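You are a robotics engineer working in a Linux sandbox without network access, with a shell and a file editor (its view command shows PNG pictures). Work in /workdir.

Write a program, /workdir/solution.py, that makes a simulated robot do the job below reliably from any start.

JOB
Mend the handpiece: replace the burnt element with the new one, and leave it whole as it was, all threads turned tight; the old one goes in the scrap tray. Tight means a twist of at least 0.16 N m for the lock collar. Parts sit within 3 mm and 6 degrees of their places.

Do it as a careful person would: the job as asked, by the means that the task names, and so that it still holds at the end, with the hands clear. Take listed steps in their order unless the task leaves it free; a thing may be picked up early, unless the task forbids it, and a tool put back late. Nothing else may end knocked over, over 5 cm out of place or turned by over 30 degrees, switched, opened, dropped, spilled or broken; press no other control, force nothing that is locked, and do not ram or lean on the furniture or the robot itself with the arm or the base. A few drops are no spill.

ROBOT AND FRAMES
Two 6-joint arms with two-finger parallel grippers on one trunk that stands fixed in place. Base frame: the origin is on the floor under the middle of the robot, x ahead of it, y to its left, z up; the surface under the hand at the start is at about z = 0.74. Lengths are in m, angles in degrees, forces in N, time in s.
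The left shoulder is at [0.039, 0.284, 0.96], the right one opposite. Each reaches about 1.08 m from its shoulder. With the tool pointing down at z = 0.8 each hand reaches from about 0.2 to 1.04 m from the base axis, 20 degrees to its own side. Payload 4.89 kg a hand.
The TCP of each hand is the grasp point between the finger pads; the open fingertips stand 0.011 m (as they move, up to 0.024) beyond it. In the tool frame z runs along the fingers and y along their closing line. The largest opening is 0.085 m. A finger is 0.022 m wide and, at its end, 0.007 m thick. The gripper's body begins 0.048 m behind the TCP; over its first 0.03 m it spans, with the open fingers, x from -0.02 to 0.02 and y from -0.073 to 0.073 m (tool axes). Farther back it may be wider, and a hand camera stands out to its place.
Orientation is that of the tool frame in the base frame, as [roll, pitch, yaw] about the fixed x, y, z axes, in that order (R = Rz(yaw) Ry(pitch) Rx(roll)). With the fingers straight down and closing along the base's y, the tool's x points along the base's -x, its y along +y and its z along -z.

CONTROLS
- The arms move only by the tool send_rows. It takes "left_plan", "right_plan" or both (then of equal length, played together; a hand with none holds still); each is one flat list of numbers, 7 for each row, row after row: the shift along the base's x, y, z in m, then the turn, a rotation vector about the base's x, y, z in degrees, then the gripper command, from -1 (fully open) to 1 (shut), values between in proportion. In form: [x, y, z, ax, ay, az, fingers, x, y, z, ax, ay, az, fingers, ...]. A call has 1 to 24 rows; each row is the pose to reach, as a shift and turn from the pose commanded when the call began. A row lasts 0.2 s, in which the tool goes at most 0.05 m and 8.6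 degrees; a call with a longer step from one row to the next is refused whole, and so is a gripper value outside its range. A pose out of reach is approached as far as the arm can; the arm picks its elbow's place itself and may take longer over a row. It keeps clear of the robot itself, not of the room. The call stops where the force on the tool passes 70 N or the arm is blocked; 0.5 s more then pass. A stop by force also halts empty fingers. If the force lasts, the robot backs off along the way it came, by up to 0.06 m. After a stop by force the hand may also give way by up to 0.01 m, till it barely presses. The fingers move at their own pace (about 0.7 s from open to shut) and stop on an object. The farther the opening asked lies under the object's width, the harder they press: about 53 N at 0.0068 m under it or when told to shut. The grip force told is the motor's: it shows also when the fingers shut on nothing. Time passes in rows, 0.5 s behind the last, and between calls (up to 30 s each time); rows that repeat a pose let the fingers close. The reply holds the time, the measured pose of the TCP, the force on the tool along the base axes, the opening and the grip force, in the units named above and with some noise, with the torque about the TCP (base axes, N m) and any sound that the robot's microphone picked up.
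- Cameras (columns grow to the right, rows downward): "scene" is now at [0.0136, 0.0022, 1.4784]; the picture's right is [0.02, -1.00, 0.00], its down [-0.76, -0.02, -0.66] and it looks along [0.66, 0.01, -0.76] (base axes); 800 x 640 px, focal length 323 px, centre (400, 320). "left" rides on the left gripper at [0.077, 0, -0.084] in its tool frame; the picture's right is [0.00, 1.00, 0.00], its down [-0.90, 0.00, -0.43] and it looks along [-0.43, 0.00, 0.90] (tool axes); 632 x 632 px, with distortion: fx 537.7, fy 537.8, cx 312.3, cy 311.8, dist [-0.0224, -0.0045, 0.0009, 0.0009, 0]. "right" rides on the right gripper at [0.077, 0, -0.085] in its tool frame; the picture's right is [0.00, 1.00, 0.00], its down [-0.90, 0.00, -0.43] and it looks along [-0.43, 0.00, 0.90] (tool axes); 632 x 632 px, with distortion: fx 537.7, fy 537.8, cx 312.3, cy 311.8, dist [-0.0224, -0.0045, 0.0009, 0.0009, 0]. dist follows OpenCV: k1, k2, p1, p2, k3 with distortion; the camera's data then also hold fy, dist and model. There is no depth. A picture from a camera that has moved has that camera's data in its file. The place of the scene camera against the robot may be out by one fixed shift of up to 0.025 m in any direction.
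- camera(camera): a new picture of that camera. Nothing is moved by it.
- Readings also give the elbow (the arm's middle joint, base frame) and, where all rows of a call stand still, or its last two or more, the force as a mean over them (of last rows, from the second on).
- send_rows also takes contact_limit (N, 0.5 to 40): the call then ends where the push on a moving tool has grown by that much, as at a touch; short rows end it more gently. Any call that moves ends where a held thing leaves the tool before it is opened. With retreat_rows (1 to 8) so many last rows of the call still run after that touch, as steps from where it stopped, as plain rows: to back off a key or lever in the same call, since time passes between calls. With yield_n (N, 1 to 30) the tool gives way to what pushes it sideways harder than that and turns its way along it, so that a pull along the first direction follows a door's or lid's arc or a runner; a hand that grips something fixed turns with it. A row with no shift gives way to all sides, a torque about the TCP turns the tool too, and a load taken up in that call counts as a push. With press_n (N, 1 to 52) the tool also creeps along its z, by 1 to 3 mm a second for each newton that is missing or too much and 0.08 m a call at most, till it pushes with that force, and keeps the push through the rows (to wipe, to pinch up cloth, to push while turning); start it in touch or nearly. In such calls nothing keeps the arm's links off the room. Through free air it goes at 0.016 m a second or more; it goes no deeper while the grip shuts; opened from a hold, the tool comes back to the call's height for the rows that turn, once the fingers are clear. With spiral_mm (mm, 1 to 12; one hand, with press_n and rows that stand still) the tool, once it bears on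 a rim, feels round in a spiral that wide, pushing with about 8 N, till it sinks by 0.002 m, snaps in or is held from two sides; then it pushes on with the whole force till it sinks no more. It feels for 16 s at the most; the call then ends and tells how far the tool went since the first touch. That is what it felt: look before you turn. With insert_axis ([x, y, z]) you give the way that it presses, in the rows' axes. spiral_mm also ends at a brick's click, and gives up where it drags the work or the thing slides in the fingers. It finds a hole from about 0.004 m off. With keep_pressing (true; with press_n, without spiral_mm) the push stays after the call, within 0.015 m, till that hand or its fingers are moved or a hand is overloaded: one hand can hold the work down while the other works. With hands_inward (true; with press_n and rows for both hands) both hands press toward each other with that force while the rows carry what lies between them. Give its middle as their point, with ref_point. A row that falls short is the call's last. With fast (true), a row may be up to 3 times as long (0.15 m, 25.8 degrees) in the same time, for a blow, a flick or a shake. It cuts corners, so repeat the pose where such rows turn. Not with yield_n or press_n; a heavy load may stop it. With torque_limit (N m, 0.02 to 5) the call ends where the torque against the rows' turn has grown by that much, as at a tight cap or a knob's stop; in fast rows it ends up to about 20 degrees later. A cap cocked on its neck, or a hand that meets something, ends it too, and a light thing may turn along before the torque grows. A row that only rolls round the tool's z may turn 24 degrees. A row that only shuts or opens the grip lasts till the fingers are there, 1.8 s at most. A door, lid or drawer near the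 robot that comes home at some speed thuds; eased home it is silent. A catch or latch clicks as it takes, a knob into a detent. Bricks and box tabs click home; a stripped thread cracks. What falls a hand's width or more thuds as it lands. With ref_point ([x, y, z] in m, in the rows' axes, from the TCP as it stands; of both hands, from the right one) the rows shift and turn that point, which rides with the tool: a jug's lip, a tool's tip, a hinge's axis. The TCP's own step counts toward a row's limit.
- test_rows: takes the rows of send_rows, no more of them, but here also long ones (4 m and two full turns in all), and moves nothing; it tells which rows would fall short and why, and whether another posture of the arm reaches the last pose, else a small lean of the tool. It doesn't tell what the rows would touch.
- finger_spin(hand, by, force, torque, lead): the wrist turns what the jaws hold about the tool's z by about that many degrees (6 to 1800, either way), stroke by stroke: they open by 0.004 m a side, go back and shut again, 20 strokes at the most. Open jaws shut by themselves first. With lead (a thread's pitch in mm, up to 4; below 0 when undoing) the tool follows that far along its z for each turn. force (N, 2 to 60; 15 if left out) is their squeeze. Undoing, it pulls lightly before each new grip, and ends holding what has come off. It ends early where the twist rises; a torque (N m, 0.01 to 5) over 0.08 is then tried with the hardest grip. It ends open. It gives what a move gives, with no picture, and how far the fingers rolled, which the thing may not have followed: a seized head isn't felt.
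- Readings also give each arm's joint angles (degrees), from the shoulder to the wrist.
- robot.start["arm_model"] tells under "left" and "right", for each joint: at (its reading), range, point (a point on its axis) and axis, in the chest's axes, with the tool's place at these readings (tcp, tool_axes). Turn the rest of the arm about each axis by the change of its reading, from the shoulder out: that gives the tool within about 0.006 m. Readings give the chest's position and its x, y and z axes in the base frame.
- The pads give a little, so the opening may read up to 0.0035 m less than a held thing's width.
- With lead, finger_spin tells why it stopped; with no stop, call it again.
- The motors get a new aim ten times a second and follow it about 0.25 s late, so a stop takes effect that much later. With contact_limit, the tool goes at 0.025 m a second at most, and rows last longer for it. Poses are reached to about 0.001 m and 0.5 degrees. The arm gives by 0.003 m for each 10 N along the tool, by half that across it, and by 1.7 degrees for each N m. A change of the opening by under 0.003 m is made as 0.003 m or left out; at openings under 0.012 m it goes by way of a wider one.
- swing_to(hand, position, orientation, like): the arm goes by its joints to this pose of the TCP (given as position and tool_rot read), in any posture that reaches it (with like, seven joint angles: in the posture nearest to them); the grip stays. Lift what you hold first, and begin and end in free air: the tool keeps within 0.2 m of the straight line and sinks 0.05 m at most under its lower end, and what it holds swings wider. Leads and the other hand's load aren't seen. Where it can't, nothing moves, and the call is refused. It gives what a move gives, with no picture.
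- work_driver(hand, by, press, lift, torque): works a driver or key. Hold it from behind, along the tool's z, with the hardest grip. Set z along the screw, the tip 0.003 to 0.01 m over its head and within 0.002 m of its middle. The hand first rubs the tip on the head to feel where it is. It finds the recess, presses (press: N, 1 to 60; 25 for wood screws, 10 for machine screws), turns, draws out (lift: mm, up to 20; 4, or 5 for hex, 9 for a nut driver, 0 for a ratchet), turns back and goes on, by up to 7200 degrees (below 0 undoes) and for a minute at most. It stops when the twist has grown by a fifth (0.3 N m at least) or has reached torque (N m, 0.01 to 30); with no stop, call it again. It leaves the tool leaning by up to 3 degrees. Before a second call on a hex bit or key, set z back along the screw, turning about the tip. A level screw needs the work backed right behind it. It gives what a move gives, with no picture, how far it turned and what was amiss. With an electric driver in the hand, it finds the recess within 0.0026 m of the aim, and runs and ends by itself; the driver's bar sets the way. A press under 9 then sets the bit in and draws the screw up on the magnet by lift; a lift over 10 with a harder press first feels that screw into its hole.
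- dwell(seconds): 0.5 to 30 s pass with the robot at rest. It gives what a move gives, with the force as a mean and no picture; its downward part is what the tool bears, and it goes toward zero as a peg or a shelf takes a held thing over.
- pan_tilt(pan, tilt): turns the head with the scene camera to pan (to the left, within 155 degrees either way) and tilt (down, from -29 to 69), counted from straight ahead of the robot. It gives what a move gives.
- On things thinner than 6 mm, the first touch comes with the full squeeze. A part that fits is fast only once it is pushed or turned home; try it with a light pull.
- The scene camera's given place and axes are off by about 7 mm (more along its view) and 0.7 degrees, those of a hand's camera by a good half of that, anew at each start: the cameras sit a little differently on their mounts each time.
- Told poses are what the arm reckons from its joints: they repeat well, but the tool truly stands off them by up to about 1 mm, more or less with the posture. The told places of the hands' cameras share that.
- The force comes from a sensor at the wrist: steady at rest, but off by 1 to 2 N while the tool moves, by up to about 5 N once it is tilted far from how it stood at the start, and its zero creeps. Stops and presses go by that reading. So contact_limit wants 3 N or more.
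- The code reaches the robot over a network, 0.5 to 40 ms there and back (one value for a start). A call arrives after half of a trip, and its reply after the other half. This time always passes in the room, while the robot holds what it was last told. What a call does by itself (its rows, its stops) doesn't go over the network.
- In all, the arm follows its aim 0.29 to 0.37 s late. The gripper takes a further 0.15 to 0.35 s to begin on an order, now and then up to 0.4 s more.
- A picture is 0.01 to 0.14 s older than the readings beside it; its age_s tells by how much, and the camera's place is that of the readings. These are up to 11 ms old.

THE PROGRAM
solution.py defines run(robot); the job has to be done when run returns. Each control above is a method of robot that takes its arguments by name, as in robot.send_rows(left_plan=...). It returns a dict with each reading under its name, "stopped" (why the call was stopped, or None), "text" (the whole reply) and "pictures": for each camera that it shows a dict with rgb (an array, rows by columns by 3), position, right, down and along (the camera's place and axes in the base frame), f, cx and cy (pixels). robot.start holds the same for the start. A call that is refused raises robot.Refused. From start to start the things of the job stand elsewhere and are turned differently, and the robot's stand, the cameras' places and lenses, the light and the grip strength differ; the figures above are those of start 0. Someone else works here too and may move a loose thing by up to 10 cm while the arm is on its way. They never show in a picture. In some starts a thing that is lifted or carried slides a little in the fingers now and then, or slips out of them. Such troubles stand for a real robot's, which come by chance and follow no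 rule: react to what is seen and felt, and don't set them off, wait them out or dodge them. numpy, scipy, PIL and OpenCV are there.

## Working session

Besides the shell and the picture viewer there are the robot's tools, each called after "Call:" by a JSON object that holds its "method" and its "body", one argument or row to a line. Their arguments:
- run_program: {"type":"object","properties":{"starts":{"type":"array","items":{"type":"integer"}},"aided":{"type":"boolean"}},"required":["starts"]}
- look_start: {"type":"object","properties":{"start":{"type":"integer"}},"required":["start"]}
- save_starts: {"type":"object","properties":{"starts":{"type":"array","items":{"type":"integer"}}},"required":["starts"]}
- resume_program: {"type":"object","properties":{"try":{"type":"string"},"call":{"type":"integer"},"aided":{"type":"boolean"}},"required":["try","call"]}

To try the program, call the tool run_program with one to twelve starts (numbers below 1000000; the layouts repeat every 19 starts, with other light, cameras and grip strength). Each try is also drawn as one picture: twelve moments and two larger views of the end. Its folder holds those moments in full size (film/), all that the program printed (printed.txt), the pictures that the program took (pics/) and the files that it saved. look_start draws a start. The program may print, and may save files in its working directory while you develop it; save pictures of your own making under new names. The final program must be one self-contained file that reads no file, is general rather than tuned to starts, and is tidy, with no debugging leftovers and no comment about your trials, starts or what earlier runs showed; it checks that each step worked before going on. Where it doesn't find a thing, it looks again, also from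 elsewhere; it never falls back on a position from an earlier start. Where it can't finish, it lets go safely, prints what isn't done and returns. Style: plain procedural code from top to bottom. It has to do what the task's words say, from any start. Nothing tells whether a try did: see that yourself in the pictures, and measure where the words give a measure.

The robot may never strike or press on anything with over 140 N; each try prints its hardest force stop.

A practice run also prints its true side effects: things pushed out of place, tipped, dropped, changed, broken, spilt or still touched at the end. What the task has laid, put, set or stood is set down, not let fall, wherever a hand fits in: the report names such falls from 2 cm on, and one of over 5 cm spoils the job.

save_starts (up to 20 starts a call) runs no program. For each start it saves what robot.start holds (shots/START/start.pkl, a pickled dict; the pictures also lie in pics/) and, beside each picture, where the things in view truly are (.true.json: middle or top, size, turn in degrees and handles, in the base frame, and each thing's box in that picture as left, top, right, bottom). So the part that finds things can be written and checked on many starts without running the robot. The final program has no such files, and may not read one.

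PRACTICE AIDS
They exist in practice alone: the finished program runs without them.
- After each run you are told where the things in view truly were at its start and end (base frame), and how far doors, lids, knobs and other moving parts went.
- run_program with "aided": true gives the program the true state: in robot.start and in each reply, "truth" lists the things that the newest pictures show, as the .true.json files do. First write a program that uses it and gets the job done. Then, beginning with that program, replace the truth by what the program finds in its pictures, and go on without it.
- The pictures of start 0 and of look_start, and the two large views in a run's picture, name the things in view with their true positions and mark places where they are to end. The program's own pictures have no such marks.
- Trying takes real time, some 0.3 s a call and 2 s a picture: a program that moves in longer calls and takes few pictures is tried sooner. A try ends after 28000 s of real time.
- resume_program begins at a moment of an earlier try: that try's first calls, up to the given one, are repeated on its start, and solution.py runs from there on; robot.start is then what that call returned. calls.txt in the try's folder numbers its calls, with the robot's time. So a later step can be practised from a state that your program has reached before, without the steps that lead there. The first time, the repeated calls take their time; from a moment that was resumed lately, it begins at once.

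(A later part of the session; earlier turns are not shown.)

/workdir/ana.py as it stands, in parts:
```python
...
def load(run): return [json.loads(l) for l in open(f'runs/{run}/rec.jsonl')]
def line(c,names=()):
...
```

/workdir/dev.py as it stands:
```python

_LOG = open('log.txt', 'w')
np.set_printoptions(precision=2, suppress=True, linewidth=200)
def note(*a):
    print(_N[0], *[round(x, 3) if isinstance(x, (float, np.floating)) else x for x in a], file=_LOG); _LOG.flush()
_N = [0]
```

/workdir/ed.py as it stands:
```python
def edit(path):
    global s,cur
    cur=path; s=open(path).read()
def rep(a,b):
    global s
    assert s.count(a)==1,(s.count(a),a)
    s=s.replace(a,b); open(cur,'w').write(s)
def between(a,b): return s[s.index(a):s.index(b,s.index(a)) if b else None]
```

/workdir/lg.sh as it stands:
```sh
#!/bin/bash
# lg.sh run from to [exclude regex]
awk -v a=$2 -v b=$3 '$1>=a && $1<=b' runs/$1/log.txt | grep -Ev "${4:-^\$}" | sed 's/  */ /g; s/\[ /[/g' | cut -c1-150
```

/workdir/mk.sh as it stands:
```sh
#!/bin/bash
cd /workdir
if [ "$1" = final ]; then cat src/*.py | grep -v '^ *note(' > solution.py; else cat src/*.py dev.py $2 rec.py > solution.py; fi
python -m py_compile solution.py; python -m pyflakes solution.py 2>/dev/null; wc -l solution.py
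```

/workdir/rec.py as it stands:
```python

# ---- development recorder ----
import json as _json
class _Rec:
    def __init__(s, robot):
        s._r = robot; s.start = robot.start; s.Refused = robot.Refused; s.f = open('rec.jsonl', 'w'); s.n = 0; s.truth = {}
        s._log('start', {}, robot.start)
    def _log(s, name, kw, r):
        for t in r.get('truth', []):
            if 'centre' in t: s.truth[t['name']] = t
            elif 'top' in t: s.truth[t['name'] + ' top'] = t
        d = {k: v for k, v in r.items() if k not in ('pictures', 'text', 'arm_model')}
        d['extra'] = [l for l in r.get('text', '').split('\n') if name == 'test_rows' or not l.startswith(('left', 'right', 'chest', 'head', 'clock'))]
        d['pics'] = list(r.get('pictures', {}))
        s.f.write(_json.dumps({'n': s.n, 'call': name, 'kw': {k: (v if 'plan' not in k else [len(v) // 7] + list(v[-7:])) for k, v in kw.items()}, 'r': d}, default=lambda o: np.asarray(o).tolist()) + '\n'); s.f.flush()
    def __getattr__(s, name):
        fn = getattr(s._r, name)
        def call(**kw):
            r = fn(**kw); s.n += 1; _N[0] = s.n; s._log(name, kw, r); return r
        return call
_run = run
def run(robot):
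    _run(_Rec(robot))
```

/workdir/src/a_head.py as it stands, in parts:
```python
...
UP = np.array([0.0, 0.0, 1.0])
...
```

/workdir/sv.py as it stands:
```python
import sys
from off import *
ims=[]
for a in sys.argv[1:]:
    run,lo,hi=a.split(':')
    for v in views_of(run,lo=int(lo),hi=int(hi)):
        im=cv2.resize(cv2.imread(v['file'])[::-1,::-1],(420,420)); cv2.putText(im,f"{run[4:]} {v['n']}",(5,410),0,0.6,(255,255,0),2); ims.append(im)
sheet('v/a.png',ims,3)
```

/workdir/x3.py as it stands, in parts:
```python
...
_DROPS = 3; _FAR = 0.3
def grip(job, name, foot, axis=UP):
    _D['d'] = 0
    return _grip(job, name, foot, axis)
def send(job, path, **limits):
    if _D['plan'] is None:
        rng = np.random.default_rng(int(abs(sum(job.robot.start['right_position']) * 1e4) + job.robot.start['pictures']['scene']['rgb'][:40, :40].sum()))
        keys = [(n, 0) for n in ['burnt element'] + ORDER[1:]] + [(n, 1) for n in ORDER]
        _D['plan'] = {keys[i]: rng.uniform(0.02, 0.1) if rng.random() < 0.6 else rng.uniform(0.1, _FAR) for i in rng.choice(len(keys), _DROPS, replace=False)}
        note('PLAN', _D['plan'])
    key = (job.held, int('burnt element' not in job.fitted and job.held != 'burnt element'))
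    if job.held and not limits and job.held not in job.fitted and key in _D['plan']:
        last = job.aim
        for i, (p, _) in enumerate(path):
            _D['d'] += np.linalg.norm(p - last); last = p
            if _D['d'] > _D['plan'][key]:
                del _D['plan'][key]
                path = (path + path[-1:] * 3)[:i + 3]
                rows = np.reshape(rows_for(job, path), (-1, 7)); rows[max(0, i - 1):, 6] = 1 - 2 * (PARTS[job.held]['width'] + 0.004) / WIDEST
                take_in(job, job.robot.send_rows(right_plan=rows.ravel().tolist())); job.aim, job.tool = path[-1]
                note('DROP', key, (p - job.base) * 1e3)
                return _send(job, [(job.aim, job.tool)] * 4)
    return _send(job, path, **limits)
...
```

Call:
{"method": "run_program", "body": {
  "starts": [21,24,27,28,29,30,31,32],
  "aided": true
}}

```text
start 21: the program crashed; ended at 1377 s after 828 calls; force stops 0; side effects: none; picture: runs/025_start21/film.png
truly, at the start (base frame, m): steel barrel middle [0.569, -0.097, 0.902], turned -87.0 degrees; new element middle [0.565, -0.231, 0.779], turned -105.0 degrees; lock collar middle [0.569, -0.097, 0.865], turned -87.0 degrees; air nozzle middle [0.569, -0.097, 0.948], turned -87.0 degrees; scrap tray top [0.534, 0.094, 0.744], turned -67.0 degrees; clamped handle middle [0.569, -0.097, 0.802], turned -87.0 degrees; scrap tray middle [0.534, 0.094, 0.754], turned -67.0 degrees; spares tray middle [0.583, -0.287, 0.75], turned -105.0 degrees
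truly, at the end (base frame, m): mica sleeve middle [0.4, -0.277, 0.765], turned -86.0 degrees; guide ring middle [0.399, -0.004, 0.746], turned -83.0 degrees; new element middle [0.565, -0.231, 0.779], turned -105.0 degrees; lock collar middle [0.399, -0.187, 0.749], turned 34.0 degrees; air nozzle middle [0.399, -0.096, 0.76], turned -87.0 degrees; burnt element middle [0.569, -0.097, 0.889], turned -87.0 degrees; scrap tray top [0.534, 0.094, 0.744], turned -67.0 degrees; clamped handle middle [0.569, -0.097, 0.802], turned -87.0 degrees; scrap tray middle [0.534, 0.094, 0.754], turned -67.0 degrees; spares tray middle [0.583, -0.287, 0.75], turned -105.0 degrees; handpiece leaflet middle [0.869, -0.247, 0.873], turned -85.0 degrees
Trouble: the barrel is not in the fingers.
Trouble: the barrel is not in the fingers.
Trouble: the barrel is not in the fingers.
Trouble: the barrel is not in the fingers.
Trouble: the barrel is not in the fingers.
Trouble: the barrel is not in the fingers.
Trouble: the barrel is not in the fingers.
Trouble: the barrel is not in the fingers.
Traceback (most recent call last):
  File "solution.py", line 1464, in run
    _run(_Rec(robot))
    ~~~~^^^^^^^^^^^^^
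  File "solution.py", line 1398, in run
    while steps and carry_out(job, steps[0][1]):
                    ~~~~~~~~~^^^^^^^^^^^^^^^^^^
  File "solution.py", line 1360, in carry_out
    step(job)
    ~~~~^^^^^
  File "solution.py", line 1304, in scrap_burnt_element
    take_off(job)
    ~~~~~~~~^^^^^
  File "solution.py", line 1204, in take_off
    take_hold(job, name, foot, UP)
    ~~~~~~~~~^^^^^^^^^^^^^^^^^^^^^
  File "solution.py", line 1039, in take_hold
    grip(job, name, *choice.part, choice.width)
    ~~~~^^^^^^^^^^^^^^^^^^^^^^^^^^^^^^^^^^^^^^^
TypeError: grip() takes from 3 to 4 positional arguments but 5 were given

start 24: the program crashed; ended at 593 s after 373 calls; force stops 0; side effects: none; picture: runs/025_start24/film.png
truly, at the start (base frame, m): steel barrel middle [0.563, -0.035, 0.902], turned -86.0 degrees; new element middle [0.529, -0.198, 0.779], turned -68.0 degrees; lock collar middle [0.563, -0.035, 0.865], turned -86.0 degrees; air nozzle middle [0.563, -0.035, 0.948], turned -86.0 degrees; scrap tray top [0.564, 0.185, 0.744], turned -88.0 degrees; clamped handle middle [0.563, -0.035, 0.802], turned -86.0 degrees; spares tray middle [0.578, -0.233, 0.75], turned -68.0 degrees; scrap tray middle [0.564, 0.185, 0.754], turned -88.0 degrees
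truly, at the end (base frame, m): mica sleeve middle [0.394, 0.148, 0.765], turned -40.0 degrees; guide ring middle [0.393, -0.214, 0.746], turned -85.0 degrees; steel barrel middle [0.393, 0.058, 0.778], turned -83.0 degrees; new element middle [0.529, -0.198, 0.779], turned -68.0 degrees; lock collar middle [0.394, -0.124, 0.749], turned 34.0 degrees; air nozzle middle [0.394, -0.034, 0.76], turned -86.0 degrees; burnt element middle [0.563, -0.035, 0.889], turned -86.0 degrees; scrap tray top [0.564, 0.185, 0.744], turned -88.0 degrees; clamped handle middle [0.563, -0.035, 0.802], turned -86.0 degrees; spares tray middle [0.578, -0.233, 0.75], turned -68.0 degrees; scrap tray middle [0.564, 0.185, 0.754], turned -88.0 degrees; handpiece leaflet middle [0.864, -0.213, 0.873], turned -73.0 degrees
Trouble: the barrel is not in the fingers.
Traceback (most recent call last):
  File "solution.py", line 1464, in run
    _run(_Rec(robot))
    ~~~~^^^^^^^^^^^^^
  File "solution.py", line 1398, in run
    while steps and carry_out(job, steps[0][1]):
                    ~~~~~~~~~^^^^^^^^^^^^^^^^^^
  File "solution.py", line 1360, in carry_out
    step(job)
    ~~~~^^^^^
  File "solution.py", line 1304, in scrap_burnt_element
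    take_off(job)
    ~~~~~~~~^^^^^
  File "solution.py", line 1204, in take_off
    take_hold(job, name, foot, UP)
    ~~~~~~~~~^^^^^^^^^^^^^^^^^^^^^
  File "solution.py", line 1039, in take_hold
    grip(job, name, *choice.part, choice.width)
    ~~~~^^^^^^^^^^^^^^^^^^^^^^^^^^^^^^^^^^^^^^^
TypeError: grip() takes from 3 to 4 positional arguments but 5 were given

start 27: the program crashed; ended at 558 s after 384 calls; force stops 0; side effects: none; picture: runs/025_start27/film.png
truly, at the start (base frame, m): steel barrel middle [0.601, 0.062, 0.902], turned -83.0 degrees; new element middle [0.586, -0.112, 0.779], turned -107.0 degrees; lock collar middle [0.601, 0.062, 0.865], turned -83.0 degrees; air nozzle middle [0.601, 0.062, 0.948], turned -83.0 degrees; scrap tray top [0.577, 0.237, 0.744], turned -99.0 degrees; clamped handle middle [0.601, 0.062, 0.802], turned -83.0 degrees
truly, at the end (base frame, m): mica sleeve middle [0.424, 0.245, 0.765], turned -113.0 degrees; guide ring middle [0.447, -0.068, 0.746], turned 2.0 degrees; steel barrel middle [0.431, 0.155, 0.778], turned -83.0 degrees; lock collar middle [0.431, -0.028, 0.749], turned 37.0 degrees; air nozzle middle [0.43, 0.063, 0.76], turned -72.0 degrees; burnt element middle [0.601, 0.062, 0.889], turned -83.0 degrees; scrap tray top [0.577, 0.237, 0.744], turned -99.0 degrees; clamped handle middle [0.601, 0.062, 0.802], turned -83.0 degrees; scrap tray middle [0.577, 0.237, 0.754], turned -99.0 degrees; spares tray middle [0.603, -0.169, 0.75], turned -107.0 degrees; handpiece leaflet middle [0.909, -0.069, 0.873], turned -85.0 degrees
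Trouble: the nozzle is not in the fingers.
Trouble: the ring is not in the fingers.
Traceback (most recent call last):
  File "solution.py", line 1464, in run
    _run(_Rec(robot))
    ~~~~^^^^^^^^^^^^^
  File "solution.py", line 1398, in run
    while steps and carry_out(job, steps[0][1]):
                    ~~~~~~~~~^^^^^^^^^^^^^^^^^^
  File "solution.py", line 1360, in carry_out
    step(job)
    ~~~~^^^^^
  File "solution.py", line 1304, in scrap_burnt_element
    take_off(job)
    ~~~~~~~~^^^^^
  File "solution.py", line 1204, in take_off
    take_hold(job, name, foot, UP)
    ~~~~~~~~~^^^^^^^^^^^^^^^^^^^^^
  File "solution.py", line 1039, in take_hold
    grip(job, name, *choice.part, choice.width)
    ~~~~^^^^^^^^^^^^^^^^^^^^^^^^^^^^^^^^^^^^^^^
TypeError: grip() takes from 3 to 4 positional arguments but 5 were given

start 28: the program crashed; ended at 570 s after 373 calls; force stops 0; side effects: none; picture: runs/025_start28/film.png
truly, at the start (base frame, m): steel barrel middle [0.558, -0.015, 0.902], turned -93.0 degrees; new element middle [0.504, -0.184, 0.779], turned -103.0 degrees; lock collar middle [0.558, -0.015, 0.865], turned -93.0 degrees; air nozzle middle [0.558, -0.015, 0.948], turned -93.0 degrees; scrap tray top [0.583, 0.201, 0.744], turned -108.0 degrees; scrap tray middle [0.583, 0.201, 0.754], turned -108.0 degrees; spares tray middle [0.523, -0.24, 0.75], turned -103.0 degrees
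truly, at the end (base frame, m): mica sleeve middle [0.388, 0.17, 0.765], turned -93.0 degrees; guide ring middle [0.39, -0.195, 0.746], turned -93.0 degrees; steel barrel middle [0.388, 0.078, 0.778], turned -95.0 degrees; lock collar middle [0.389, -0.105, 0.749], turned 22.0 degrees; air nozzle middle [0.388, -0.015, 0.76], turned -93.0 degrees; burnt element middle [0.558, -0.015, 0.889], turned -93.0 degrees; scrap tray top [0.583, 0.201, 0.744], turned -108.0 degrees; clamped handle middle [0.558, -0.015, 0.802], turned -93.0 degrees; scrap tray middle [0.583, 0.201, 0.754], turned -108.0 degrees; spares tray middle [0.523, -0.24, 0.75], turned -103.0 degrees; handpiece leaflet middle [0.873, -0.213, 0.873], turned -100.0 degrees
Trouble: the ring is not in the fingers.
Traceback (most recent call last):
  File "solution.py", line 1464, in run
    _run(_Rec(robot))
    ~~~~^^^^^^^^^^^^^
  File "solution.py", line 1398, in run
    while steps and carry_out(job, steps[0][1]):
                    ~~~~~~~~~^^^^^^^^^^^^^^^^^^
  File "solution.py", line 1360, in carry_out
    step(job)
    ~~~~^^^^^
  File "solution.py", line 1304, in scrap_burnt_element
    take_off(job)
    ~~~~~~~~^^^^^
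  File "solution.py", line 1204, in take_off
    take_hold(job, name, foot, UP)
    ~~~~~~~~~^^^^^^^^^^^^^^^^^^^^^
  File "solution.py", line 1039, in take_hold
    grip(job, name, *choice.part, choice.width)
    ~~~~^^^^^^^^^^^^^^^^^^^^^^^^^^^^^^^^^^^^^^^
TypeError: grip() takes from 3 to 4 positional arguments but 5 were given

start 29: the program crashed; ended at 623 s after 374 calls; force stops 0; side effects: none; picture: runs/025_start29/film.png
truly, at the start (base frame, m): steel barrel middle [0.576, -0.147, 0.902], turned -95.0 degrees; new element middle [0.52, -0.273, 0.779], turned -94.0 degrees; lock collar middle [0.576, -0.147, 0.865], turned -95.0 degrees; air nozzle middle [0.576, -0.147, 0.948], turned -95.0 degrees; scrap tray top [0.616, 0.013, 0.744], turned -116.0 degrees; handpiece leaflet middle [0.853, -0.375, 0.873], turned -87.0 degrees
truly, at the end (base frame, m): guide ring middle [0.399, 0.032, 0.746], turned -125.0 degrees; steel barrel middle [0.407, -0.057, 0.778], turned -98.0 degrees; new element middle [0.52, -0.273, 0.779], turned -94.0 degrees; lock collar middle [0.406, -0.238, 0.749], turned 25.0 degrees; air nozzle middle [0.406, -0.147, 0.76], turned -95.0 degrees; burnt element middle [0.576, -0.147, 0.889], turned -95.0 degrees; scrap tray top [0.616, 0.013, 0.744], turned -116.0 degrees; clamped handle middle [0.576, -0.147, 0.802], turned -95.0 degrees; scrap tray middle [0.616, 0.013, 0.754], turned -116.0 degrees; spares tray middle [0.548, -0.325, 0.75], turned -94.0 degrees; handpiece leaflet middle [0.853, -0.375, 0.873], turned -87.0 degrees
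Trouble: the barrel is not in the fingers.
Traceback (most recent call last):
  File "solution.py", line 1464, in run
    _run(_Rec(robot))
    ~~~~^^^^^^^^^^^^^
  File "solution.py", line 1398, in run
    while steps and carry_out(job, steps[0][1]):
                    ~~~~~~~~~^^^^^^^^^^^^^^^^^^
  File "solution.py", line 1360, in carry_out
    step(job)
    ~~~~^^^^^
  File "solution.py", line 1304, in scrap_burnt_element
    take_off(job)
    ~~~~~~~~^^^^^
  File "solution.py", line 1204, in take_off
    take_hold(job, name, foot, UP)
    ~~~~~~~~~^^^^^^^^^^^^^^^^^^^^^
  File "solution.py", line 1039, in take_hold
    grip(job, name, *choice.part, choice.width)
    ~~~~^^^^^^^^^^^^^^^^^^^^^^^^^^^^^^^^^^^^^^^
TypeError: grip() takes from 3 to 4 positional arguments but 5 were given

start 30: the program crashed; ended at 512 s after 328 calls; force stops 0; side effects: none; picture: runs/025_start30/film.png
truly, at the start (base frame, m): steel barrel middle [0.537, -0.101, 0.902], turned -92.0 degrees; new element middle [0.5, -0.227, 0.779], turned -86.0 degrees; lock collar middle [0.537, -0.101, 0.865], turned -92.0 degrees; air nozzle middle [0.537, -0.101, 0.948], turned -92.0 degrees; scrap tray top [0.518, 0.102, 0.744], turned -106.0 degrees; scrap tray middle [0.518, 0.102, 0.754], turned -106.0 degrees
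truly, at the end (base frame, m): mica sleeve middle [0.367, -0.286, 0.765], turned -92.0 degrees; guide ring middle [0.396, 0.034, 0.746], turned -172.0 degrees; new element middle [0.5, -0.227, 0.779], turned -86.0 degrees; lock collar middle [0.368, -0.011, 0.749], turned 28.0 degrees; air nozzle middle [0.367, -0.101, 0.76], turned -92.0 degrees; burnt element middle [0.537, -0.101, 0.889], turned -92.0 degrees; scrap tray top [0.518, 0.102, 0.744], turned -106.0 degrees; clamped handle middle [0.537, -0.101, 0.802], turned -92.0 degrees; spares tray middle [0.535, -0.275, 0.75], turned -86.0 degrees; scrap tray middle [0.518, 0.102, 0.754], turned -106.0 degrees; handpiece leaflet middle [0.824, -0.288, 0.873], turned -98.0 degrees
Trouble: the ring is not in the fingers.
Traceback (most recent call last):
  File "solution.py", line 1464, in run
    _run(_Rec(robot))
    ~~~~^^^^^^^^^^^^^
  File "solution.py", line 1398, in run
    while steps and carry_out(job, steps[0][1]):
                    ~~~~~~~~~^^^^^^^^^^^^^^^^^^
  File "solution.py", line 1360, in carry_out
    step(job)
    ~~~~^^^^^
  File "solution.py", line 1304, in scrap_burnt_element
    take_off(job)
    ~~~~~~~~^^^^^
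  File "solution.py", line 1204, in take_off
    take_hold(job, name, foot, UP)
    ~~~~~~~~~^^^^^^^^^^^^^^^^^^^^^
  File "solution.py", line 1039, in take_hold
    grip(job, name, *choice.part, choice.width)
    ~~~~^^^^^^^^^^^^^^^^^^^^^^^^^^^^^^^^^^^^^^^
TypeError: grip() takes from 3 to 4 positional arguments but 5 were given

start 31: the program crashed; ended at 549 s after 349 calls; force stops 0; side effects: none; picture: runs/025_start31/film.png
truly, at the start (base frame, m): steel barrel middle [0.555, -0.096, 0.902], turned -94.0 degrees; new element middle [0.507, -0.273, 0.779], turned -64.0 degrees; lock collar middle [0.555, -0.096, 0.865], turned -94.0 degrees; air nozzle middle [0.555, -0.096, 0.948], turned -94.0 degrees; scrap tray top [0.556, 0.105, 0.744], turned -112.0 degrees; spares tray middle [0.558, -0.304, 0.75], turned -64.0 degrees; clamped handle middle [0.555, -0.096, 0.802], turned -94.0 degrees; scrap tray middle [0.556, 0.105, 0.754], turned -112.0 degrees; handpiece leaflet middle [0.873, -0.317, 0.873], turned -99.0 degrees
truly, at the end (base frame, m): mica sleeve middle [0.377, 0.084, 0.765], turned -93.0 degrees; new element middle [0.507, -0.273, 0.779], turned -64.0 degrees; lock collar middle [0.385, -0.006, 0.749], turned 30.0 degrees; air nozzle middle [0.385, -0.096, 0.76], turned -94.0 degrees; burnt element middle [0.555, -0.096, 0.889], turned -93.0 degrees; scrap tray top [0.556, 0.105, 0.744], turned -112.0 degrees; clamped handle middle [0.555, -0.096, 0.802], turned -93.0 degrees; scrap tray middle [0.556, 0.105, 0.754], turned -112.0 degrees; spares tray middle [0.558, -0.304, 0.75], turned -64.0 degrees; handpiece leaflet middle [0.873, -0.317, 0.873], turned -99.0 degrees
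Trouble: the collar is not in the fingers.
Traceback (most recent call last):
  File "solution.py", line 1464, in run
    _run(_Rec(robot))
    ~~~~^^^^^^^^^^^^^
  File "solution.py", line 1398, in run
    while steps and carry_out(job, steps[0][1]):
                    ~~~~~~~~~^^^^^^^^^^^^^^^^^^
  File "solution.py", line 1360, in carry_out
    step(job)
    ~~~~^^^^^
  File "solution.py", line 1304, in scrap_burnt_element
    take_off(job)
    ~~~~~~~~^^^^^
  File "solution.py", line 1204, in take_off
    take_hold(job, name, foot, UP)
    ~~~~~~~~~^^^^^^^^^^^^^^^^^^^^^
  File "solution.py", line 1039, in take_hold
    grip(job, name, *choice.part, choice.width)
    ~~~~^^^^^^^^^^^^^^^^^^^^^^^^^^^^^^^^^^^^^^^
TypeError: grip() takes from 3 to 4 positional arguments but 5 were given

start 32: the program crashed; ended at 610 s after 385 calls; force stops 0; side effects: none; picture: runs/025_start32/film.png
truly, at the start (base frame, m): steel barrel middle [0.614, -0.027, 0.902], turned -85.0 degrees; new element middle [0.579, -0.18, 0.779], turned -84.0 degrees; lock collar middle [0.614, -0.027, 0.865], turned -85.0 degrees; air nozzle middle [0.614, -0.027, 0.948], turned -85.0 degrees; scrap tray top [0.604, 0.145, 0.744], turned -75.0 degrees; scrap tray middle [0.604, 0.145, 0.754], turned -75.0 degrees; spares tray middle [0.616, -0.226, 0.75], turned -84.0 degrees; clamped handle middle [0.614, -0.027, 0.802], turned -85.0 degrees; screen cloth middle [0.573, 0.471, 0.761], its own corners [[0.674, 0.489, 0.746], [0.634, 0.504, 0.741], [0.482, 0.531, 0.741], [0.597, 0.369, 0.747]], 24% lying open
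truly, at the end (base frame, m): mica sleeve middle [0.445, 0.159, 0.765], turned -75.0 degrees; guide ring middle [0.444, -0.207, 0.746], turned -84.0 degrees; steel barrel middle [0.445, 0.066, 0.778], turned -85.0 degrees; new element middle [0.579, -0.18, 0.779], turned -84.0 degrees; lock collar middle [0.444, -0.116, 0.749], turned 37.0 degrees; air nozzle middle [0.444, -0.026, 0.76], turned -84.0 degrees; burnt element middle [0.614, -0.027, 0.889], turned -85.0 degrees; scrap tray top [0.604, 0.145, 0.744], turned -75.0 degrees; clamped handle middle [0.614, -0.027, 0.802], turned -85.0 degrees; scrap tray middle [0.604, 0.145, 0.754], turned -75.0 degrees; spares tray middle [0.616, -0.226, 0.75], turned -84.0 degrees; handpiece leaflet middle [0.916, -0.197, 0.873], turned -87.0 degrees
Trouble: the sleeve is not in the fingers.
Traceback (most recent call last):
  File "solution.py", line 1464, in run
    _run(_Rec(robot))
    ~~~~^^^^^^^^^^^^^
  File "solution.py", line 1398, in run
    while steps and carry_out(job, steps[0][1]):
                    ~~~~~~~~~^^^^^^^^^^^^^^^^^^
  File "solution.py", line 1360, in carry_out
    step(job)
    ~~~~^^^^^
  File "solution.py", line 1304, in scrap_burnt_element
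    take_off(job)
    ~~~~~~~~^^^^^
  File "solution.py", line 1204, in take_off
    take_hold(job, name, foot, UP)
    ~~~~~~~~~^^^^^^^^^^^^^^^^^^^^^
  File "solution.py", line 1039, in take_hold
    grip(job, name, *choice.part, choice.width)
    ~~~~^^^^^^^^^^^^^^^^^^^^^^^^^^^^^^^^^^^^^^^
TypeError: grip() takes from 3 to 4 positional arguments but 5 were given
```

```bash
cd /workdir && python - <<'E'
from ed import *
edit('x3.py')
rep("def grip(job, name, foot, axis=UP):","def grip(*a):"); rep("_grip(job, name, foot, axis)","_grip(*a)")
E
for s in 21 24 27 28 29 30 31 32; do grep -E "DROP|STOCK" runs/025_start$s/log.txt | cut -c1-150 | sed "s/  */ /g; s/^/$s: /" | (head -4; tail -1); done; ./lg.sh 025_start21 170 260 'tray|spot' | head -12;  ./lg.sh 025_start21 660 740 'tray|spot'; python sv.py 025_start21:175:194
```

```text
21: 194 DROP ('barrel', 0) [-24.46 13.02 286.85]
21: 246 STOCK barrel missing ['barrel'] true [-378.12 59.38 -680.9 ] 92 believed
21: 313 STOCK barrel missing ['barrel'] true [-378.12 59.38 -680.9 ] 92 believed
21: 380 STOCK barrel missing ['barrel'] true [-378.12 59.38 -680.9 ] 92 believed
24: 191 DROP ('barrel', 0) [ 0.06 -0.02 235.37]
24: 243 STOCK barrel missing ['barrel'] true [ -0.81 -0.48 161.9 ] 0 believed
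27: 102 DROP ('nozzle', 0) [ -0.05 0.1 260.4 ]
27: 125 STOCK nozzle missing ['nozzle'] true [ -0.61 -0.39 217.7 ] 2 believed
27: 278 DROP ('ring', 0) [-37.43 -40.1 244.72]
27: 316 STOCK ring missing [] true [-153.61 -130.39 5.7 ] 0 believed [-153.64 -129.97 6.26] 180
28: 224 DROP ('ring', 0) [ -0.19 -0.04 244.5 ]
28: 276 STOCK ring missing ['ring'] true [ 0.97 0.6 180.1 ] 0 believed
29: 192 DROP ('barrel', 0) [ -0.1 -0.04 245.47]
29: 244 STOCK barrel missing ['barrel'] true [ 0.38 0.78 161.7 ] 0 believed
30: 227 DROP ('ring', 0) [-38. 40.09 244.4 ]
30: 263 STOCK ring missing [] true [-140.89 135.06 6. ] 180 believed [-140.98 135.11 6.1 ] 180
31: 163 DROP ('collar', 0) [ -0.04 -0.02 232.95]
31: 185 STOCK collar missing ['collar'] true [ 0.77 0.84 133.4 ] 0 believed
32: 252 DROP ('sleeve', 0) [ -0.03 -0.05 241.9 ]
32: 320 STOCK sleeve missing ['sleeve'] true [ -0.41 -1.66 149.5 ] 0 believed
178 follow 4 [0.16 0.03 0. ] 0.83
178 offset barrel 0.914 [0.08 -0.11 0.07]
184 grip barrel 22.9 23.7 [0.0, 0.6, 0.5]
192 choice 0.0 [(0, 0)] 0
194 DROP ('barrel', 0) [-24.46 13.02 286.85]
195 TROUBLE the barrel is not in the fingers
215 peak [419.12 -203.88 739.9 ] 0.29
215 peak [401.62 -113.88 739.9 ] 0.218
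215 peak [421.62 -168.88 739.9 ] 0.133
215 peak [404.12 -76.38 739.9 ] 0.128
230 found barrel 0.218 [412.62 -202.88 754.3 ] [-0.65 0.75 -0.07] [414.25 -197.48 739.9 ]
246 found barrel 0.205 [412.16 -202.74 753.5 ] [-0.66 0.75 -0. ] [417.03 -194.85 739.9 ]
664 grip barrel 19.2 17.3 [-1.2, 1.5, 1.3]
664 TROUBLE the barrel is not in the fingers
684 peak [419.12 -203.88 739.9 ] 0.281
684 peak [404.12 -113.88 739.9 ] 0.203
684 peak [581.62 -138.88 739.9 ] 0.17
684 peak [401.62 -76.38 739.9 ] 0.14
684 peak [421.62 -168.88 739.9 ] 0.126
699 found barrel 0.213 [412.85 -202.67 753.73] [-0.67 0.74 -0.03] [414.51 -197.45 739.9 ]
715 found barrel 0.446 [633.23 -141.1 759.35] [-0.99 -0.08 -0.06] [585.53 -135.83 739.9 ]
731 found barrel 0.21 [411.98 -201.53 753.63] [-0.66 0.75 -0. ] [417.66 -194.11 739.9 ]
731 STOCK barrel missing [] true [-378.12 59.38 -680.9 ] 92 believed [26.31 -47.87 17.17] 93
```

View /workdir/v/a.png

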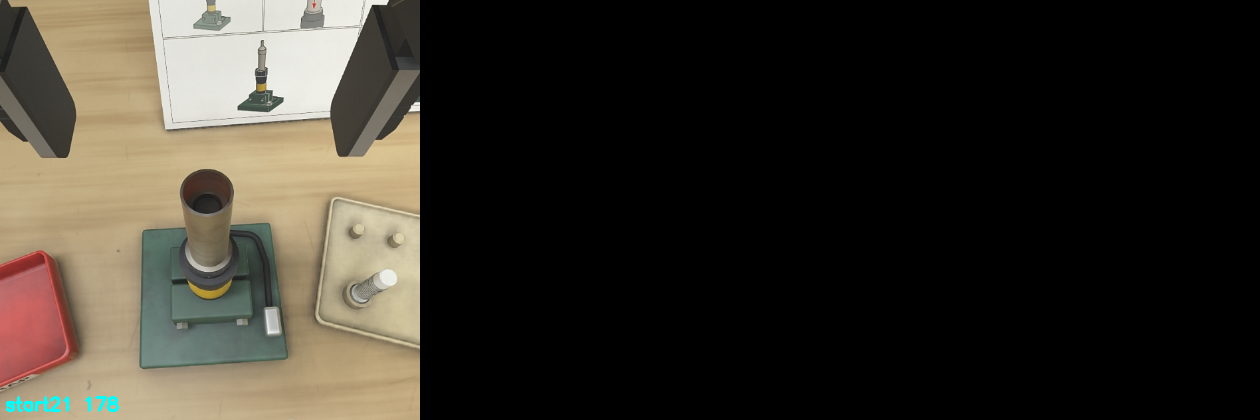

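```bash
cd /workdir && python - <<'E'
from ed import *
edit('x3.py')
rep("rng.uniform(0.02, 0.1) if rng.random() < 0.6 else rng.uniform(0.1, _FAR)","rng.uniform(0.03, 0.33) if keys[i][1] else rng.uniform(0.15, 0.42)")
E
./mk.sh dev x3.py
```

```text
1464 solution.py
```

Call:
{"method": "run_program", "body": {
  "starts": [21,24,27,28,29,30,31,32],
  "aided": true
}}

```text
start 21: the program ran to its end; ended at 1650 s after 990 calls; force stops 0; side effects: none; picture: runs/026_start21/film.png
truly, at the start (base frame, m): steel barrel middle [0.569, -0.097, 0.902], turned -87.0 degrees; new element middle [0.565, -0.231, 0.779], turned -105.0 degrees; lock collar middle [0.569, -0.097, 0.865], turned -87.0 degrees; air nozzle middle [0.569, -0.097, 0.948], turned -87.0 degrees; scrap tray top [0.534, 0.094, 0.744], turned -67.0 degrees; clamped handle middle [0.569, -0.097, 0.802], turned -87.0 degrees; scrap tray middle [0.534, 0.094, 0.754], turned -67.0 degrees; spares tray middle [0.583, -0.287, 0.75], turned -105.0 degrees
truly, at the end (base frame, m): steel barrel middle [0.569, -0.096, 0.902], turned -80.0 degrees; lock collar middle [0.569, -0.097, 0.865], turned 39.0 degrees; air nozzle middle [0.569, -0.096, 0.948], turned -86.0 degrees; burnt element middle [0.53, 0.091, 0.752], turned -135.0 degrees; scrap tray top [0.534, 0.094, 0.744], turned -67.0 degrees; clamped handle middle [0.569, -0.097, 0.802], turned -87.0 degrees; spares tray middle [0.583, -0.287, 0.75], turned -105.0 degrees
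Trouble: the barrel is not in the fingers.
Trouble: the sleeve is not in the fingers.
Trouble: the ring is not in the fingers.
The handpiece is mended.

start 24: the program ran to its end; ended at 1345 s after 925 calls; force stops 0; side effects: none; picture: runs/026_start24/film.png
truly, at the start (base frame, m): steel barrel middle [0.563, -0.035, 0.902], turned -86.0 degrees; new element middle [0.529, -0.198, 0.779], turned -68.0 degrees; lock collar middle [0.563, -0.035, 0.865], turned -86.0 degrees; air nozzle middle [0.563, -0.035, 0.948], turned -86.0 degrees; scrap tray top [0.564, 0.185, 0.744], turned -88.0 degrees; clamped handle middle [0.563, -0.035, 0.802], turned -86.0 degrees; spares tray middle [0.578, -0.233, 0.75], turned -68.0 degrees; scrap tray middle [0.564, 0.185, 0.754], turned -88.0 degrees
truly, at the end (base frame, m): mica sleeve middle [0.394, 0.148, 0.765], turned -86.0 degrees; guide ring middle [0.391, -0.145, 0.746], turned -41.0 degrees; steel barrel middle [0.418, -0.059, 0.753], turned -17.0 degrees; new element middle [0.562, -0.106, 0.762], turned -5.0 degrees; lock collar middle [0.394, 0.055, 0.749], turned 34.0 degrees; air nozzle middle [0.394, -0.034, 0.76], turned -86.0 degrees; burnt element middle [0.565, 0.184, 0.752], turned -165.0 degrees; scrap tray top [0.564, 0.185, 0.744], turned -88.0 degrees; clamped handle middle [0.563, -0.035, 0.802], turned -86.0 degrees; spares tray middle [0.578, -0.233, 0.75], turned -68.0 degrees
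Trouble: the barrel is not in the fingers.
Trouble: the burnt element does not come off.
Trouble: the new element is not in the fingers.
Trouble: something is in the way of the hand.
Trouble: something is in the way of the hand.
Trouble: something is in the way of the hand.
Trouble: something is in the way of the hand.
Trouble: something is in the way of the hand.
Trouble: something is in the way of the hand.
Not done: rebuilding the handpiece with the new element; the last look at the scrap tray.

start 27: the program ran to its end; ended at 1653 s after 1031 calls; force stops 0; side effects: none; picture: runs/026_start27/film.png
truly, at the start (base frame, m): steel barrel middle [0.601, 0.062, 0.902], turned -83.0 degrees; new element middle [0.586, -0.112, 0.779], turned -107.0 degrees; lock collar middle [0.601, 0.062, 0.865], turned -83.0 degrees; air nozzle middle [0.601, 0.062, 0.948], turned -83.0 degrees; scrap tray top [0.577, 0.237, 0.744], turned -99.0 degrees; clamped handle middle [0.601, 0.062, 0.802], turned -83.0 degrees
truly, at the end (base frame, m): steel barrel middle [0.601, 0.062, 0.902], turned 180.0 degrees; lock collar middle [0.601, 0.062, 0.865], turned 43.0 degrees; air nozzle middle [0.601, 0.063, 0.948], turned -41.0 degrees; burnt element middle [0.569, 0.239, 0.752], turned 179.0 degrees; scrap tray top [0.577, 0.237, 0.744], turned -99.0 degrees; clamped handle middle [0.601, 0.062, 0.802], turned -83.0 degrees; spares tray middle [0.603, -0.169, 0.75], turned -107.0 degrees
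Trouble: the nozzle is not in the fingers.
Trouble: the ring is not in the fingers.
Trouble: the barrel is not in the fingers.
The handpiece is mended.

start 28: the program ran to its end; ended at 474 s after 384 calls; force stops 0; side effects: none; picture: runs/026_start28/film.png
truly, at the start (base frame, m): steel barrel middle [0.558, -0.015, 0.902], turned -93.0 degrees; new element middle [0.504, -0.184, 0.779], turned -103.0 degrees; lock collar middle [0.558, -0.015, 0.865], turned -93.0 degrees; air nozzle middle [0.558, -0.015, 0.948], turned -93.0 degrees; scrap tray top [0.583, 0.201, 0.744], turned -108.0 degrees; scrap tray middle [0.583, 0.201, 0.754], turned -108.0 degrees; spares tray middle [0.523, -0.24, 0.75], turned -103.0 degrees
truly, at the end (base frame, m): guide ring middle [0.558, -0.015, 0.92], turned -93.0 degrees; steel barrel middle [0.559, -0.015, 0.902], turned -93.0 degrees; new element middle [0.504, -0.184, 0.779], turned -103.0 degrees; lock collar middle [0.558, -0.015, 0.865], turned -93.0 degrees; burnt element middle [0.558, -0.015, 0.889], turned -93.0 degrees; scrap tray top [0.583, 0.201, 0.744], turned -108.0 degrees; clamped handle middle [0.558, -0.015, 0.802], turned -93.0 degrees; spares tray middle [0.523, -0.24, 0.75], turned -103.0 degrees
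Trouble: the nozzle is not in the fingers.
Trouble: the nozzle is not in the fingers.
Trouble: the nozzle is not in the fingers.
Trouble: the nozzle is not in the fingers.
Trouble: the nozzle is not in the fingers.
Trouble: the nozzle is not in the fingers.
Trouble: the nozzle is not in the fingers.
Trouble: the nozzle is not in the fingers.
Trouble: the nozzle is not in the fingers.
Not done: taking the handpiece apart; laying the burnt element in the scrap tray; rebuilding the handpiece with the new element; the last look at the scrap tray.

start 29: the program ran to its end; ended at 1746 s after 1022 calls; force stops 0; side effects: none; picture: runs/026_start29/film.png
truly, at the start (base frame, m): steel barrel middle [0.576, -0.147, 0.902], turned -95.0 degrees; new element middle [0.52, -0.273, 0.779], turned -94.0 degrees; lock collar middle [0.576, -0.147, 0.865], turned -95.0 degrees; air nozzle middle [0.576, -0.147, 0.948], turned -95.0 degrees; scrap tray top [0.616, 0.013, 0.744], turned -116.0 degrees; handpiece leaflet middle [0.853, -0.375, 0.873], turned -87.0 degrees
truly, at the end (base frame, m): steel barrel middle [0.576, -0.147, 0.902], turned -105.0 degrees; new element middle [0.576, -0.147, 0.889], turned -94.0 degrees; lock collar middle [0.576, -0.147, 0.865], turned 39.0 degrees; air nozzle middle [0.576, -0.146, 0.949], turned -84.0 degrees; burnt element middle [0.616, 0.013, 0.752], turned -45.0 degrees; scrap tray top [0.616, 0.013, 0.744], turned -116.0 degrees; clamped handle middle [0.576, -0.147, 0.802], turned -95.0 degrees; spares tray middle [0.548, -0.325, 0.75], turned -94.0 degrees
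Trouble: the barrel is not in the fingers.
Trouble: the collar is not in the fingers.
Trouble: the nozzle is not in the fingers.
The handpiece is mended.

start 30: the program ran to its end; ended at 1593 s after 992 calls; force stops 0; side effects: heater old was dropped, not set down; picture: runs/026_start30/film.png
truly, at the start (base frame, m): steel barrel middle [0.537, -0.101, 0.902], turned -92.0 degrees; new element middle [0.5, -0.227, 0.779], turned -86.0 degrees; lock collar middle [0.537, -0.101, 0.865], turned -92.0 degrees; air nozzle middle [0.537, -0.101, 0.948], turned -92.0 degrees; scrap tray top [0.518, 0.102, 0.744], turned -106.0 degrees; scrap tray middle [0.518, 0.102, 0.754], turned -106.0 degrees
truly, at the end (base frame, m): steel barrel middle [0.537, -0.101, 0.902], turned -102.0 degrees; lock collar middle [0.537, -0.101, 0.865], turned 37.0 degrees; air nozzle middle [0.537, -0.101, 0.948], turned -92.0 degrees; burnt element middle [0.517, 0.106, 0.752], turned -28.0 degrees; scrap tray top [0.518, 0.102, 0.744], turned -106.0 degrees; clamped handle middle [0.537, -0.101, 0.802], turned -92.0 degrees; spares tray middle [0.535, -0.275, 0.75], turned -86.0 degrees
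Trouble: the ring is not in the fingers.
Trouble: the burnt element is not in the fingers.
Trouble: something is in the way of the hand.
Trouble: the ring is not in the fingers.
The handpiece is mended.

start 31: the program ran to its end; ended at 1424 s after 888 calls; force stops 0; side effects: heater old was dropped, not set down; picture: runs/026_start31/film.png
truly, at the start (base frame, m): steel barrel middle [0.555, -0.096, 0.902], turned -94.0 degrees; new element middle [0.507, -0.273, 0.779], turned -64.0 degrees; lock collar middle [0.555, -0.096, 0.865], turned -94.0 degrees; air nozzle middle [0.555, -0.096, 0.948], turned -94.0 degrees; scrap tray top [0.556, 0.105, 0.744], turned -112.0 degrees; spares tray middle [0.558, -0.304, 0.75], turned -64.0 degrees; clamped handle middle [0.555, -0.096, 0.802], turned -94.0 degrees; scrap tray middle [0.556, 0.105, 0.754], turned -112.0 degrees; handpiece leaflet middle [0.873, -0.317, 0.873], turned -99.0 degrees
truly, at the end (base frame, m): steel barrel middle [0.555, -0.097, 0.902], turned -94.0 degrees; lock collar middle [0.555, -0.096, 0.865], turned 35.0 degrees; air nozzle middle [0.556, -0.097, 0.948], turned -108.0 degrees; burnt element middle [0.561, 0.102, 0.752], turned 154.0 degrees; scrap tray top [0.556, 0.105, 0.744], turned -112.0 degrees; clamped handle middle [0.555, -0.096, 0.802], turned -94.0 degrees; spares tray middle [0.558, -0.304, 0.75], turned -64.0 degrees
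Trouble: the collar is not in the fingers.
Trouble: the burnt element is not in the fingers.
Trouble: the hand can't get to its place.
Trouble: the hand can't get to its place.
Trouble: the collar is not in the fingers.
The handpiece is mended.

start 32: the program ran to its end; ended at 818 s after 565 calls; force stops 0; side effects: heater mica is still touched; picture: runs/026_start32/film.png
truly, at the start (base frame, m): steel barrel middle [0.614, -0.027, 0.902], turned -85.0 degrees; new element middle [0.579, -0.18, 0.779], turned -84.0 degrees; lock collar middle [0.614, -0.027, 0.865], turned -85.0 degrees; air nozzle middle [0.614, -0.027, 0.948], turned -85.0 degrees; scrap tray top [0.604, 0.145, 0.744], turned -75.0 degrees; scrap tray middle [0.604, 0.145, 0.754], turned -75.0 degrees; spares tray middle [0.616, -0.226, 0.75], turned -84.0 degrees; clamped handle middle [0.614, -0.027, 0.802], turned -85.0 degrees; screen cloth middle [0.573, 0.471, 0.761], its own corners [[0.674, 0.489, 0.746], [0.634, 0.504, 0.741], [0.482, 0.531, 0.741], [0.597, 0.369, 0.747]], 24% lying open
truly, at the end (base frame, m): mica sleeve middle [0.425, 0.141, 1.123], turned -11.0 degrees; steel barrel middle [0.444, 0.066, 0.778], turned -84.0 degrees; new element middle [0.614, -0.027, 0.889], turned -57.0 degrees; lock collar middle [0.444, -0.116, 0.749], turned 36.0 degrees; air nozzle middle [0.444, -0.026, 0.76], turned -84.0 degrees; burnt element middle [0.609, 0.147, 0.751], turned -151.0 degrees; scrap tray top [0.604, 0.144, 0.744], turned -75.0 degrees; scrap tray middle [0.604, 0.144, 0.754], turned -75.0 degrees; clamped handle middle [0.614, -0.027, 0.802], turned -85.0 degrees
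Trouble: the sleeve is not in the fingers.
Trouble: the new element is not in the fingers.
Trouble: the hand can't get to its place.
Trouble: the hand can't get to its place.
Trouble: the hand can't get to its place.
Trouble: the hand can't get to its place.
Trouble: the hand can't get to its place.
Trouble: the hand can't get to its place.
Trouble: the hand can't get to its place.
Trouble: the hand can't get to its place.
Trouble: the hand can't get to its place.
Trouble: the hand can't get to its place.
Not done: rebuilding the handpiece with the new element; the last look at the scrap tray.
```

```bash
cd /workdir; for s in 24 28 30; do grep -E "DROP|STOCK" runs/026_start$s/log.txt | cut -c1-150 | sed "s/  */ /g; s/^/$s: /" | head -4; done; grep -E -B1 "TROUBLE (the b|some)" runs/026_start24/log.txt | grep -v "^--" | cut -c1-100 | tail -14;  python - <<'E'
from ana import *
for run,pat,nm,back in (('026_start24','come off','burnt',5),('026_start31','its place','xx',5),('026_start32','its place','xx',6)):
    L=load(run); k=min(int(l.split()[0]) for l in open(f'runs/{run}/log.txt') if pat in l)
    print(run)
    for c in L[k-back:k+1]: print(line(c,[nm])[:250],c['r'].get('right_joint angles','') if nm=='xx' else '')
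E
```

```text
24: 194 DROP ('barrel', 0) [-170.34 -90.11 209.4 ]
24: 294 STOCK barrel missing [] true [-145.61 -24.51 12.8 ] 92 believed [-144.64 -23.69 13.44] 91
24: 541 DROP ('new element', 1) [ 3.2 -54.69 220.08]
24: 625 STOCK new element missing [] true [ -1.61 -71.51 21.8 ] 64 believed [ 28.47 -52.58 18.66] 88
28: 120 STOCK nozzle missing ['nozzle'] true [-409.12 164.51 -683.6 ] 109 believed
28: 155 STOCK nozzle missing ['nozzle'] true [-409.12 164.51 -683.6 ] 109 believed
28: 190 STOCK nozzle missing ['nozzle'] true [-409.12 164.51 -683.6 ] 109 believed
28: 225 STOCK nozzle missing ['nozzle'] true [-409.12 164.51 -683.6 ] 109 believed
30: 229 DROP ('ring', 0) [-167.56 -179.95 214.75]
30: 281 STOCK ring missing [] true [ -64.84 -449.87 8.8 ] 90 believed [ -64.54 -449.2 9.11] 90
30: 360 DROP ('burnt element', 0) [-14.14 217.48 182.64]
30: 412 STOCK burnt element missing [] true [-19.84 207.13 11.8 ] 91 believed [-19.96 207.18 11.63] 91
391 grip burnt element 13.2 43.1 [0.9, -1.0, 1.7]
416 TROUBLE the burnt element does not come off
652 choice 19.289 [(96, 0)] 0
656 TROUBLE something is in the way of the hand
702 choice 34.626 [(4, 0)] 0
706 TROUBLE something is in the way of the hand
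768 choice 47.893 [(96, 0)] 0
772 TROUBLE something is in the way of the hand
818 choice 62.78 [(6, 0)] 0
822 TROUBLE something is in the way of the hand
868 choice 60.284 [(98, 0)] 0
872 TROUBLE something is in the way of the hand
918 choice 73.461 [(5, 0)] 0
922 TROUBLE something is in the way of the hand
026_start24
411 send_r r3(0.0,0.0,1.2|0) t664 [0.5518,-0.0342,0.9268] [179.7,59.9,179.8] F[0.2,0.0,-1.8] Tz0.1 o13.2 g43  <elem [0.564,-0.034,0.912] y-86.0 t0> 
412 send_r r3(0.0,0.0,1.2|0) t665 [0.5522,-0.0342,0.9285] [179.7,59.9,179.8] F[0.8,0.0,-2.2] Tz0.09 o13.2 g43  <elem [0.564,-0.034,0.914] y-86.0 t0> 
413 send_r r3(0.0,0.0,1.2|0) t666 [0.5522,-0.0342,0.9296] [179.7,59.9,179.8] F[0.5,0.1,-1.8] Tz0.08 o13.2 g43  <elem [0.564,-0.034,0.915] y-86.0 t0> 
414 send_r r3(0.0,0.0,1.2|0) t667 [0.5523,-0.0342,0.9306] [179.7,59.9,179.8] F[0.5,0.1,-1.5] Tz0.07 o13.2 g42  <elem [0.564,-0.034,0.916] y-86.0 t0> 
415 send_r r3(0.0,0.0,1.2|0) t669 [0.5522,-0.0344,0.9316] [179.7,59.9,179.8] F[1.0,0.2,-1.7] Tz0.06 o13.2 g43  <elem [0.564,-0.034,0.917] y-86.0 t0> 
416 send_r r3(0.0,0.0,-28.3|0) t670 [0.5516,-0.0342,0.9047] [179.6,60.1,179.7] F[1.2,-0.4,1.9] Tz0.14 o13.2 g43  <elem [0.563,-0.034,0.89] y-86.0 t0> 
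026_start31
359 send_r r3(-0.0,-0.1,-84.5|-0) t571 [0.5651,0.1131,0.8941] [179.9,-31.2,-134.9] F[-1.7,0.9,-0.9] Tz0.15 o17.6 g0 heard: thud [37.3, 61.0, 0.0, 31.0, 61.0, 93.9, -6.6]
360 send_r r4(0.0,0.0,0.0|0) t573 [0.5651,0.1131,0.894] [179.9,-31.2,-134.9] F[-1.6,1.0,-0.8] Tz0.15 o3.2 g0  [37.3, 61.0, 0.0, 31.0, 61.1, 94.0, -6.6]
361 send_r r6(0.0,0.0,0.0|0) t576 [0.5651,0.1131,0.894] [179.9,-31.2,-134.9] F[-1.8,1.1,-0.9] Tz0.16 o15.2 g0  [37.3, 61.0, 0.0, 31.0, 61.1, 94.0, -6.6]
362 send_r r8(0.0,0.0,125.6|0) t578 [0.5642,0.1119,1.0015] [-180.0,-30.7,-134.9] F[-1.1,0.7,-1.5] Tz0.1 o15.2 g0  [37.3, 67.5, 0.0, 2.0, 39.0, 93.9, -6.7]
363 send_r r2(0.9,1.2,18.1|-0) t579 [0.5629,0.1117,1.0037] [-180.0,-30.8,-134.9] F[-0.9,1.1,-1.5] Tz0.11 o15.2 g0  [37.4, 67.7, 0.0, 1.2, 38.4, 93.9, -6.7]
364 send_r r2(2.2,1.4,15.9|-0) t580 [0.563,0.1103,1.0068] [-180.0,-30.7,-134.9] F[-1.0,1.0,-1.1] Tz0.11 o15.2 g0  [37.3, 67.4, 0.0, 1.2, 38.2, 94.0, -6.7]
026_start32
532 test_r r18(-59.0,55.5,-36.3|93) right hand would fall short: row 12, 13, 14, 15, 16, 17, 18 (row 12: joint 3 at its end (1 is at the shoulder); short by 0.013 m and 27.0 degrees; no  
533 test_r r18(-57.2,51.2,-36.3|82) right hand would fall short: row 12, 13, 14, 15 (row 12: joint 3 at its end (1 is at the shoulder); short by 0.008 m and 14.0 degrees; another posture 
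534 test_r r18(-56.6,46.7,-36.3|72) every row is in reach 
535 send_r r10(0.0,0.0,241.3|0) t788 [0.519,0.1098,1.039] [179.8,29.9,87.0] F[0.6,1.1,-0.8] Tz-0.06 o18.8 g20  [44.8, 45.8, 0.0, 39.5, 62.4, 109.7, 141.7]
536 send_r r18(-56.7,46.6,-0.2|72) t792 [0.4607,0.1542,1.0378] [-179.6,-59.3,179.0] F[0.5,0.1,-0.6] Tz0.06 o18.8 g20  [34.0, 68.9, 0.0, 1.8, 16.5, 60.8, 19.6]
537 send_r r2(1.4,2.0,0.7|1) t793 [0.4602,0.1546,1.0373] [179.4,-59.9,179.9] F[0.3,0.3,0.3] Tz0.08 o18.8 g20  [33.9, 68.6, 0.0, 2.8, 16.6, 60.5, 18.8]
538 send_r r2(1.9,1.6,1.2|1) t794 [0.4601,0.1546,1.0374] [179.4,-59.9,179.9] F[0.3,0.3,0.2] Tz0.09 o18.8 g20  [33.9, 68.6, 0.0, 2.8, 16.6, 60.5, 18.8]
```

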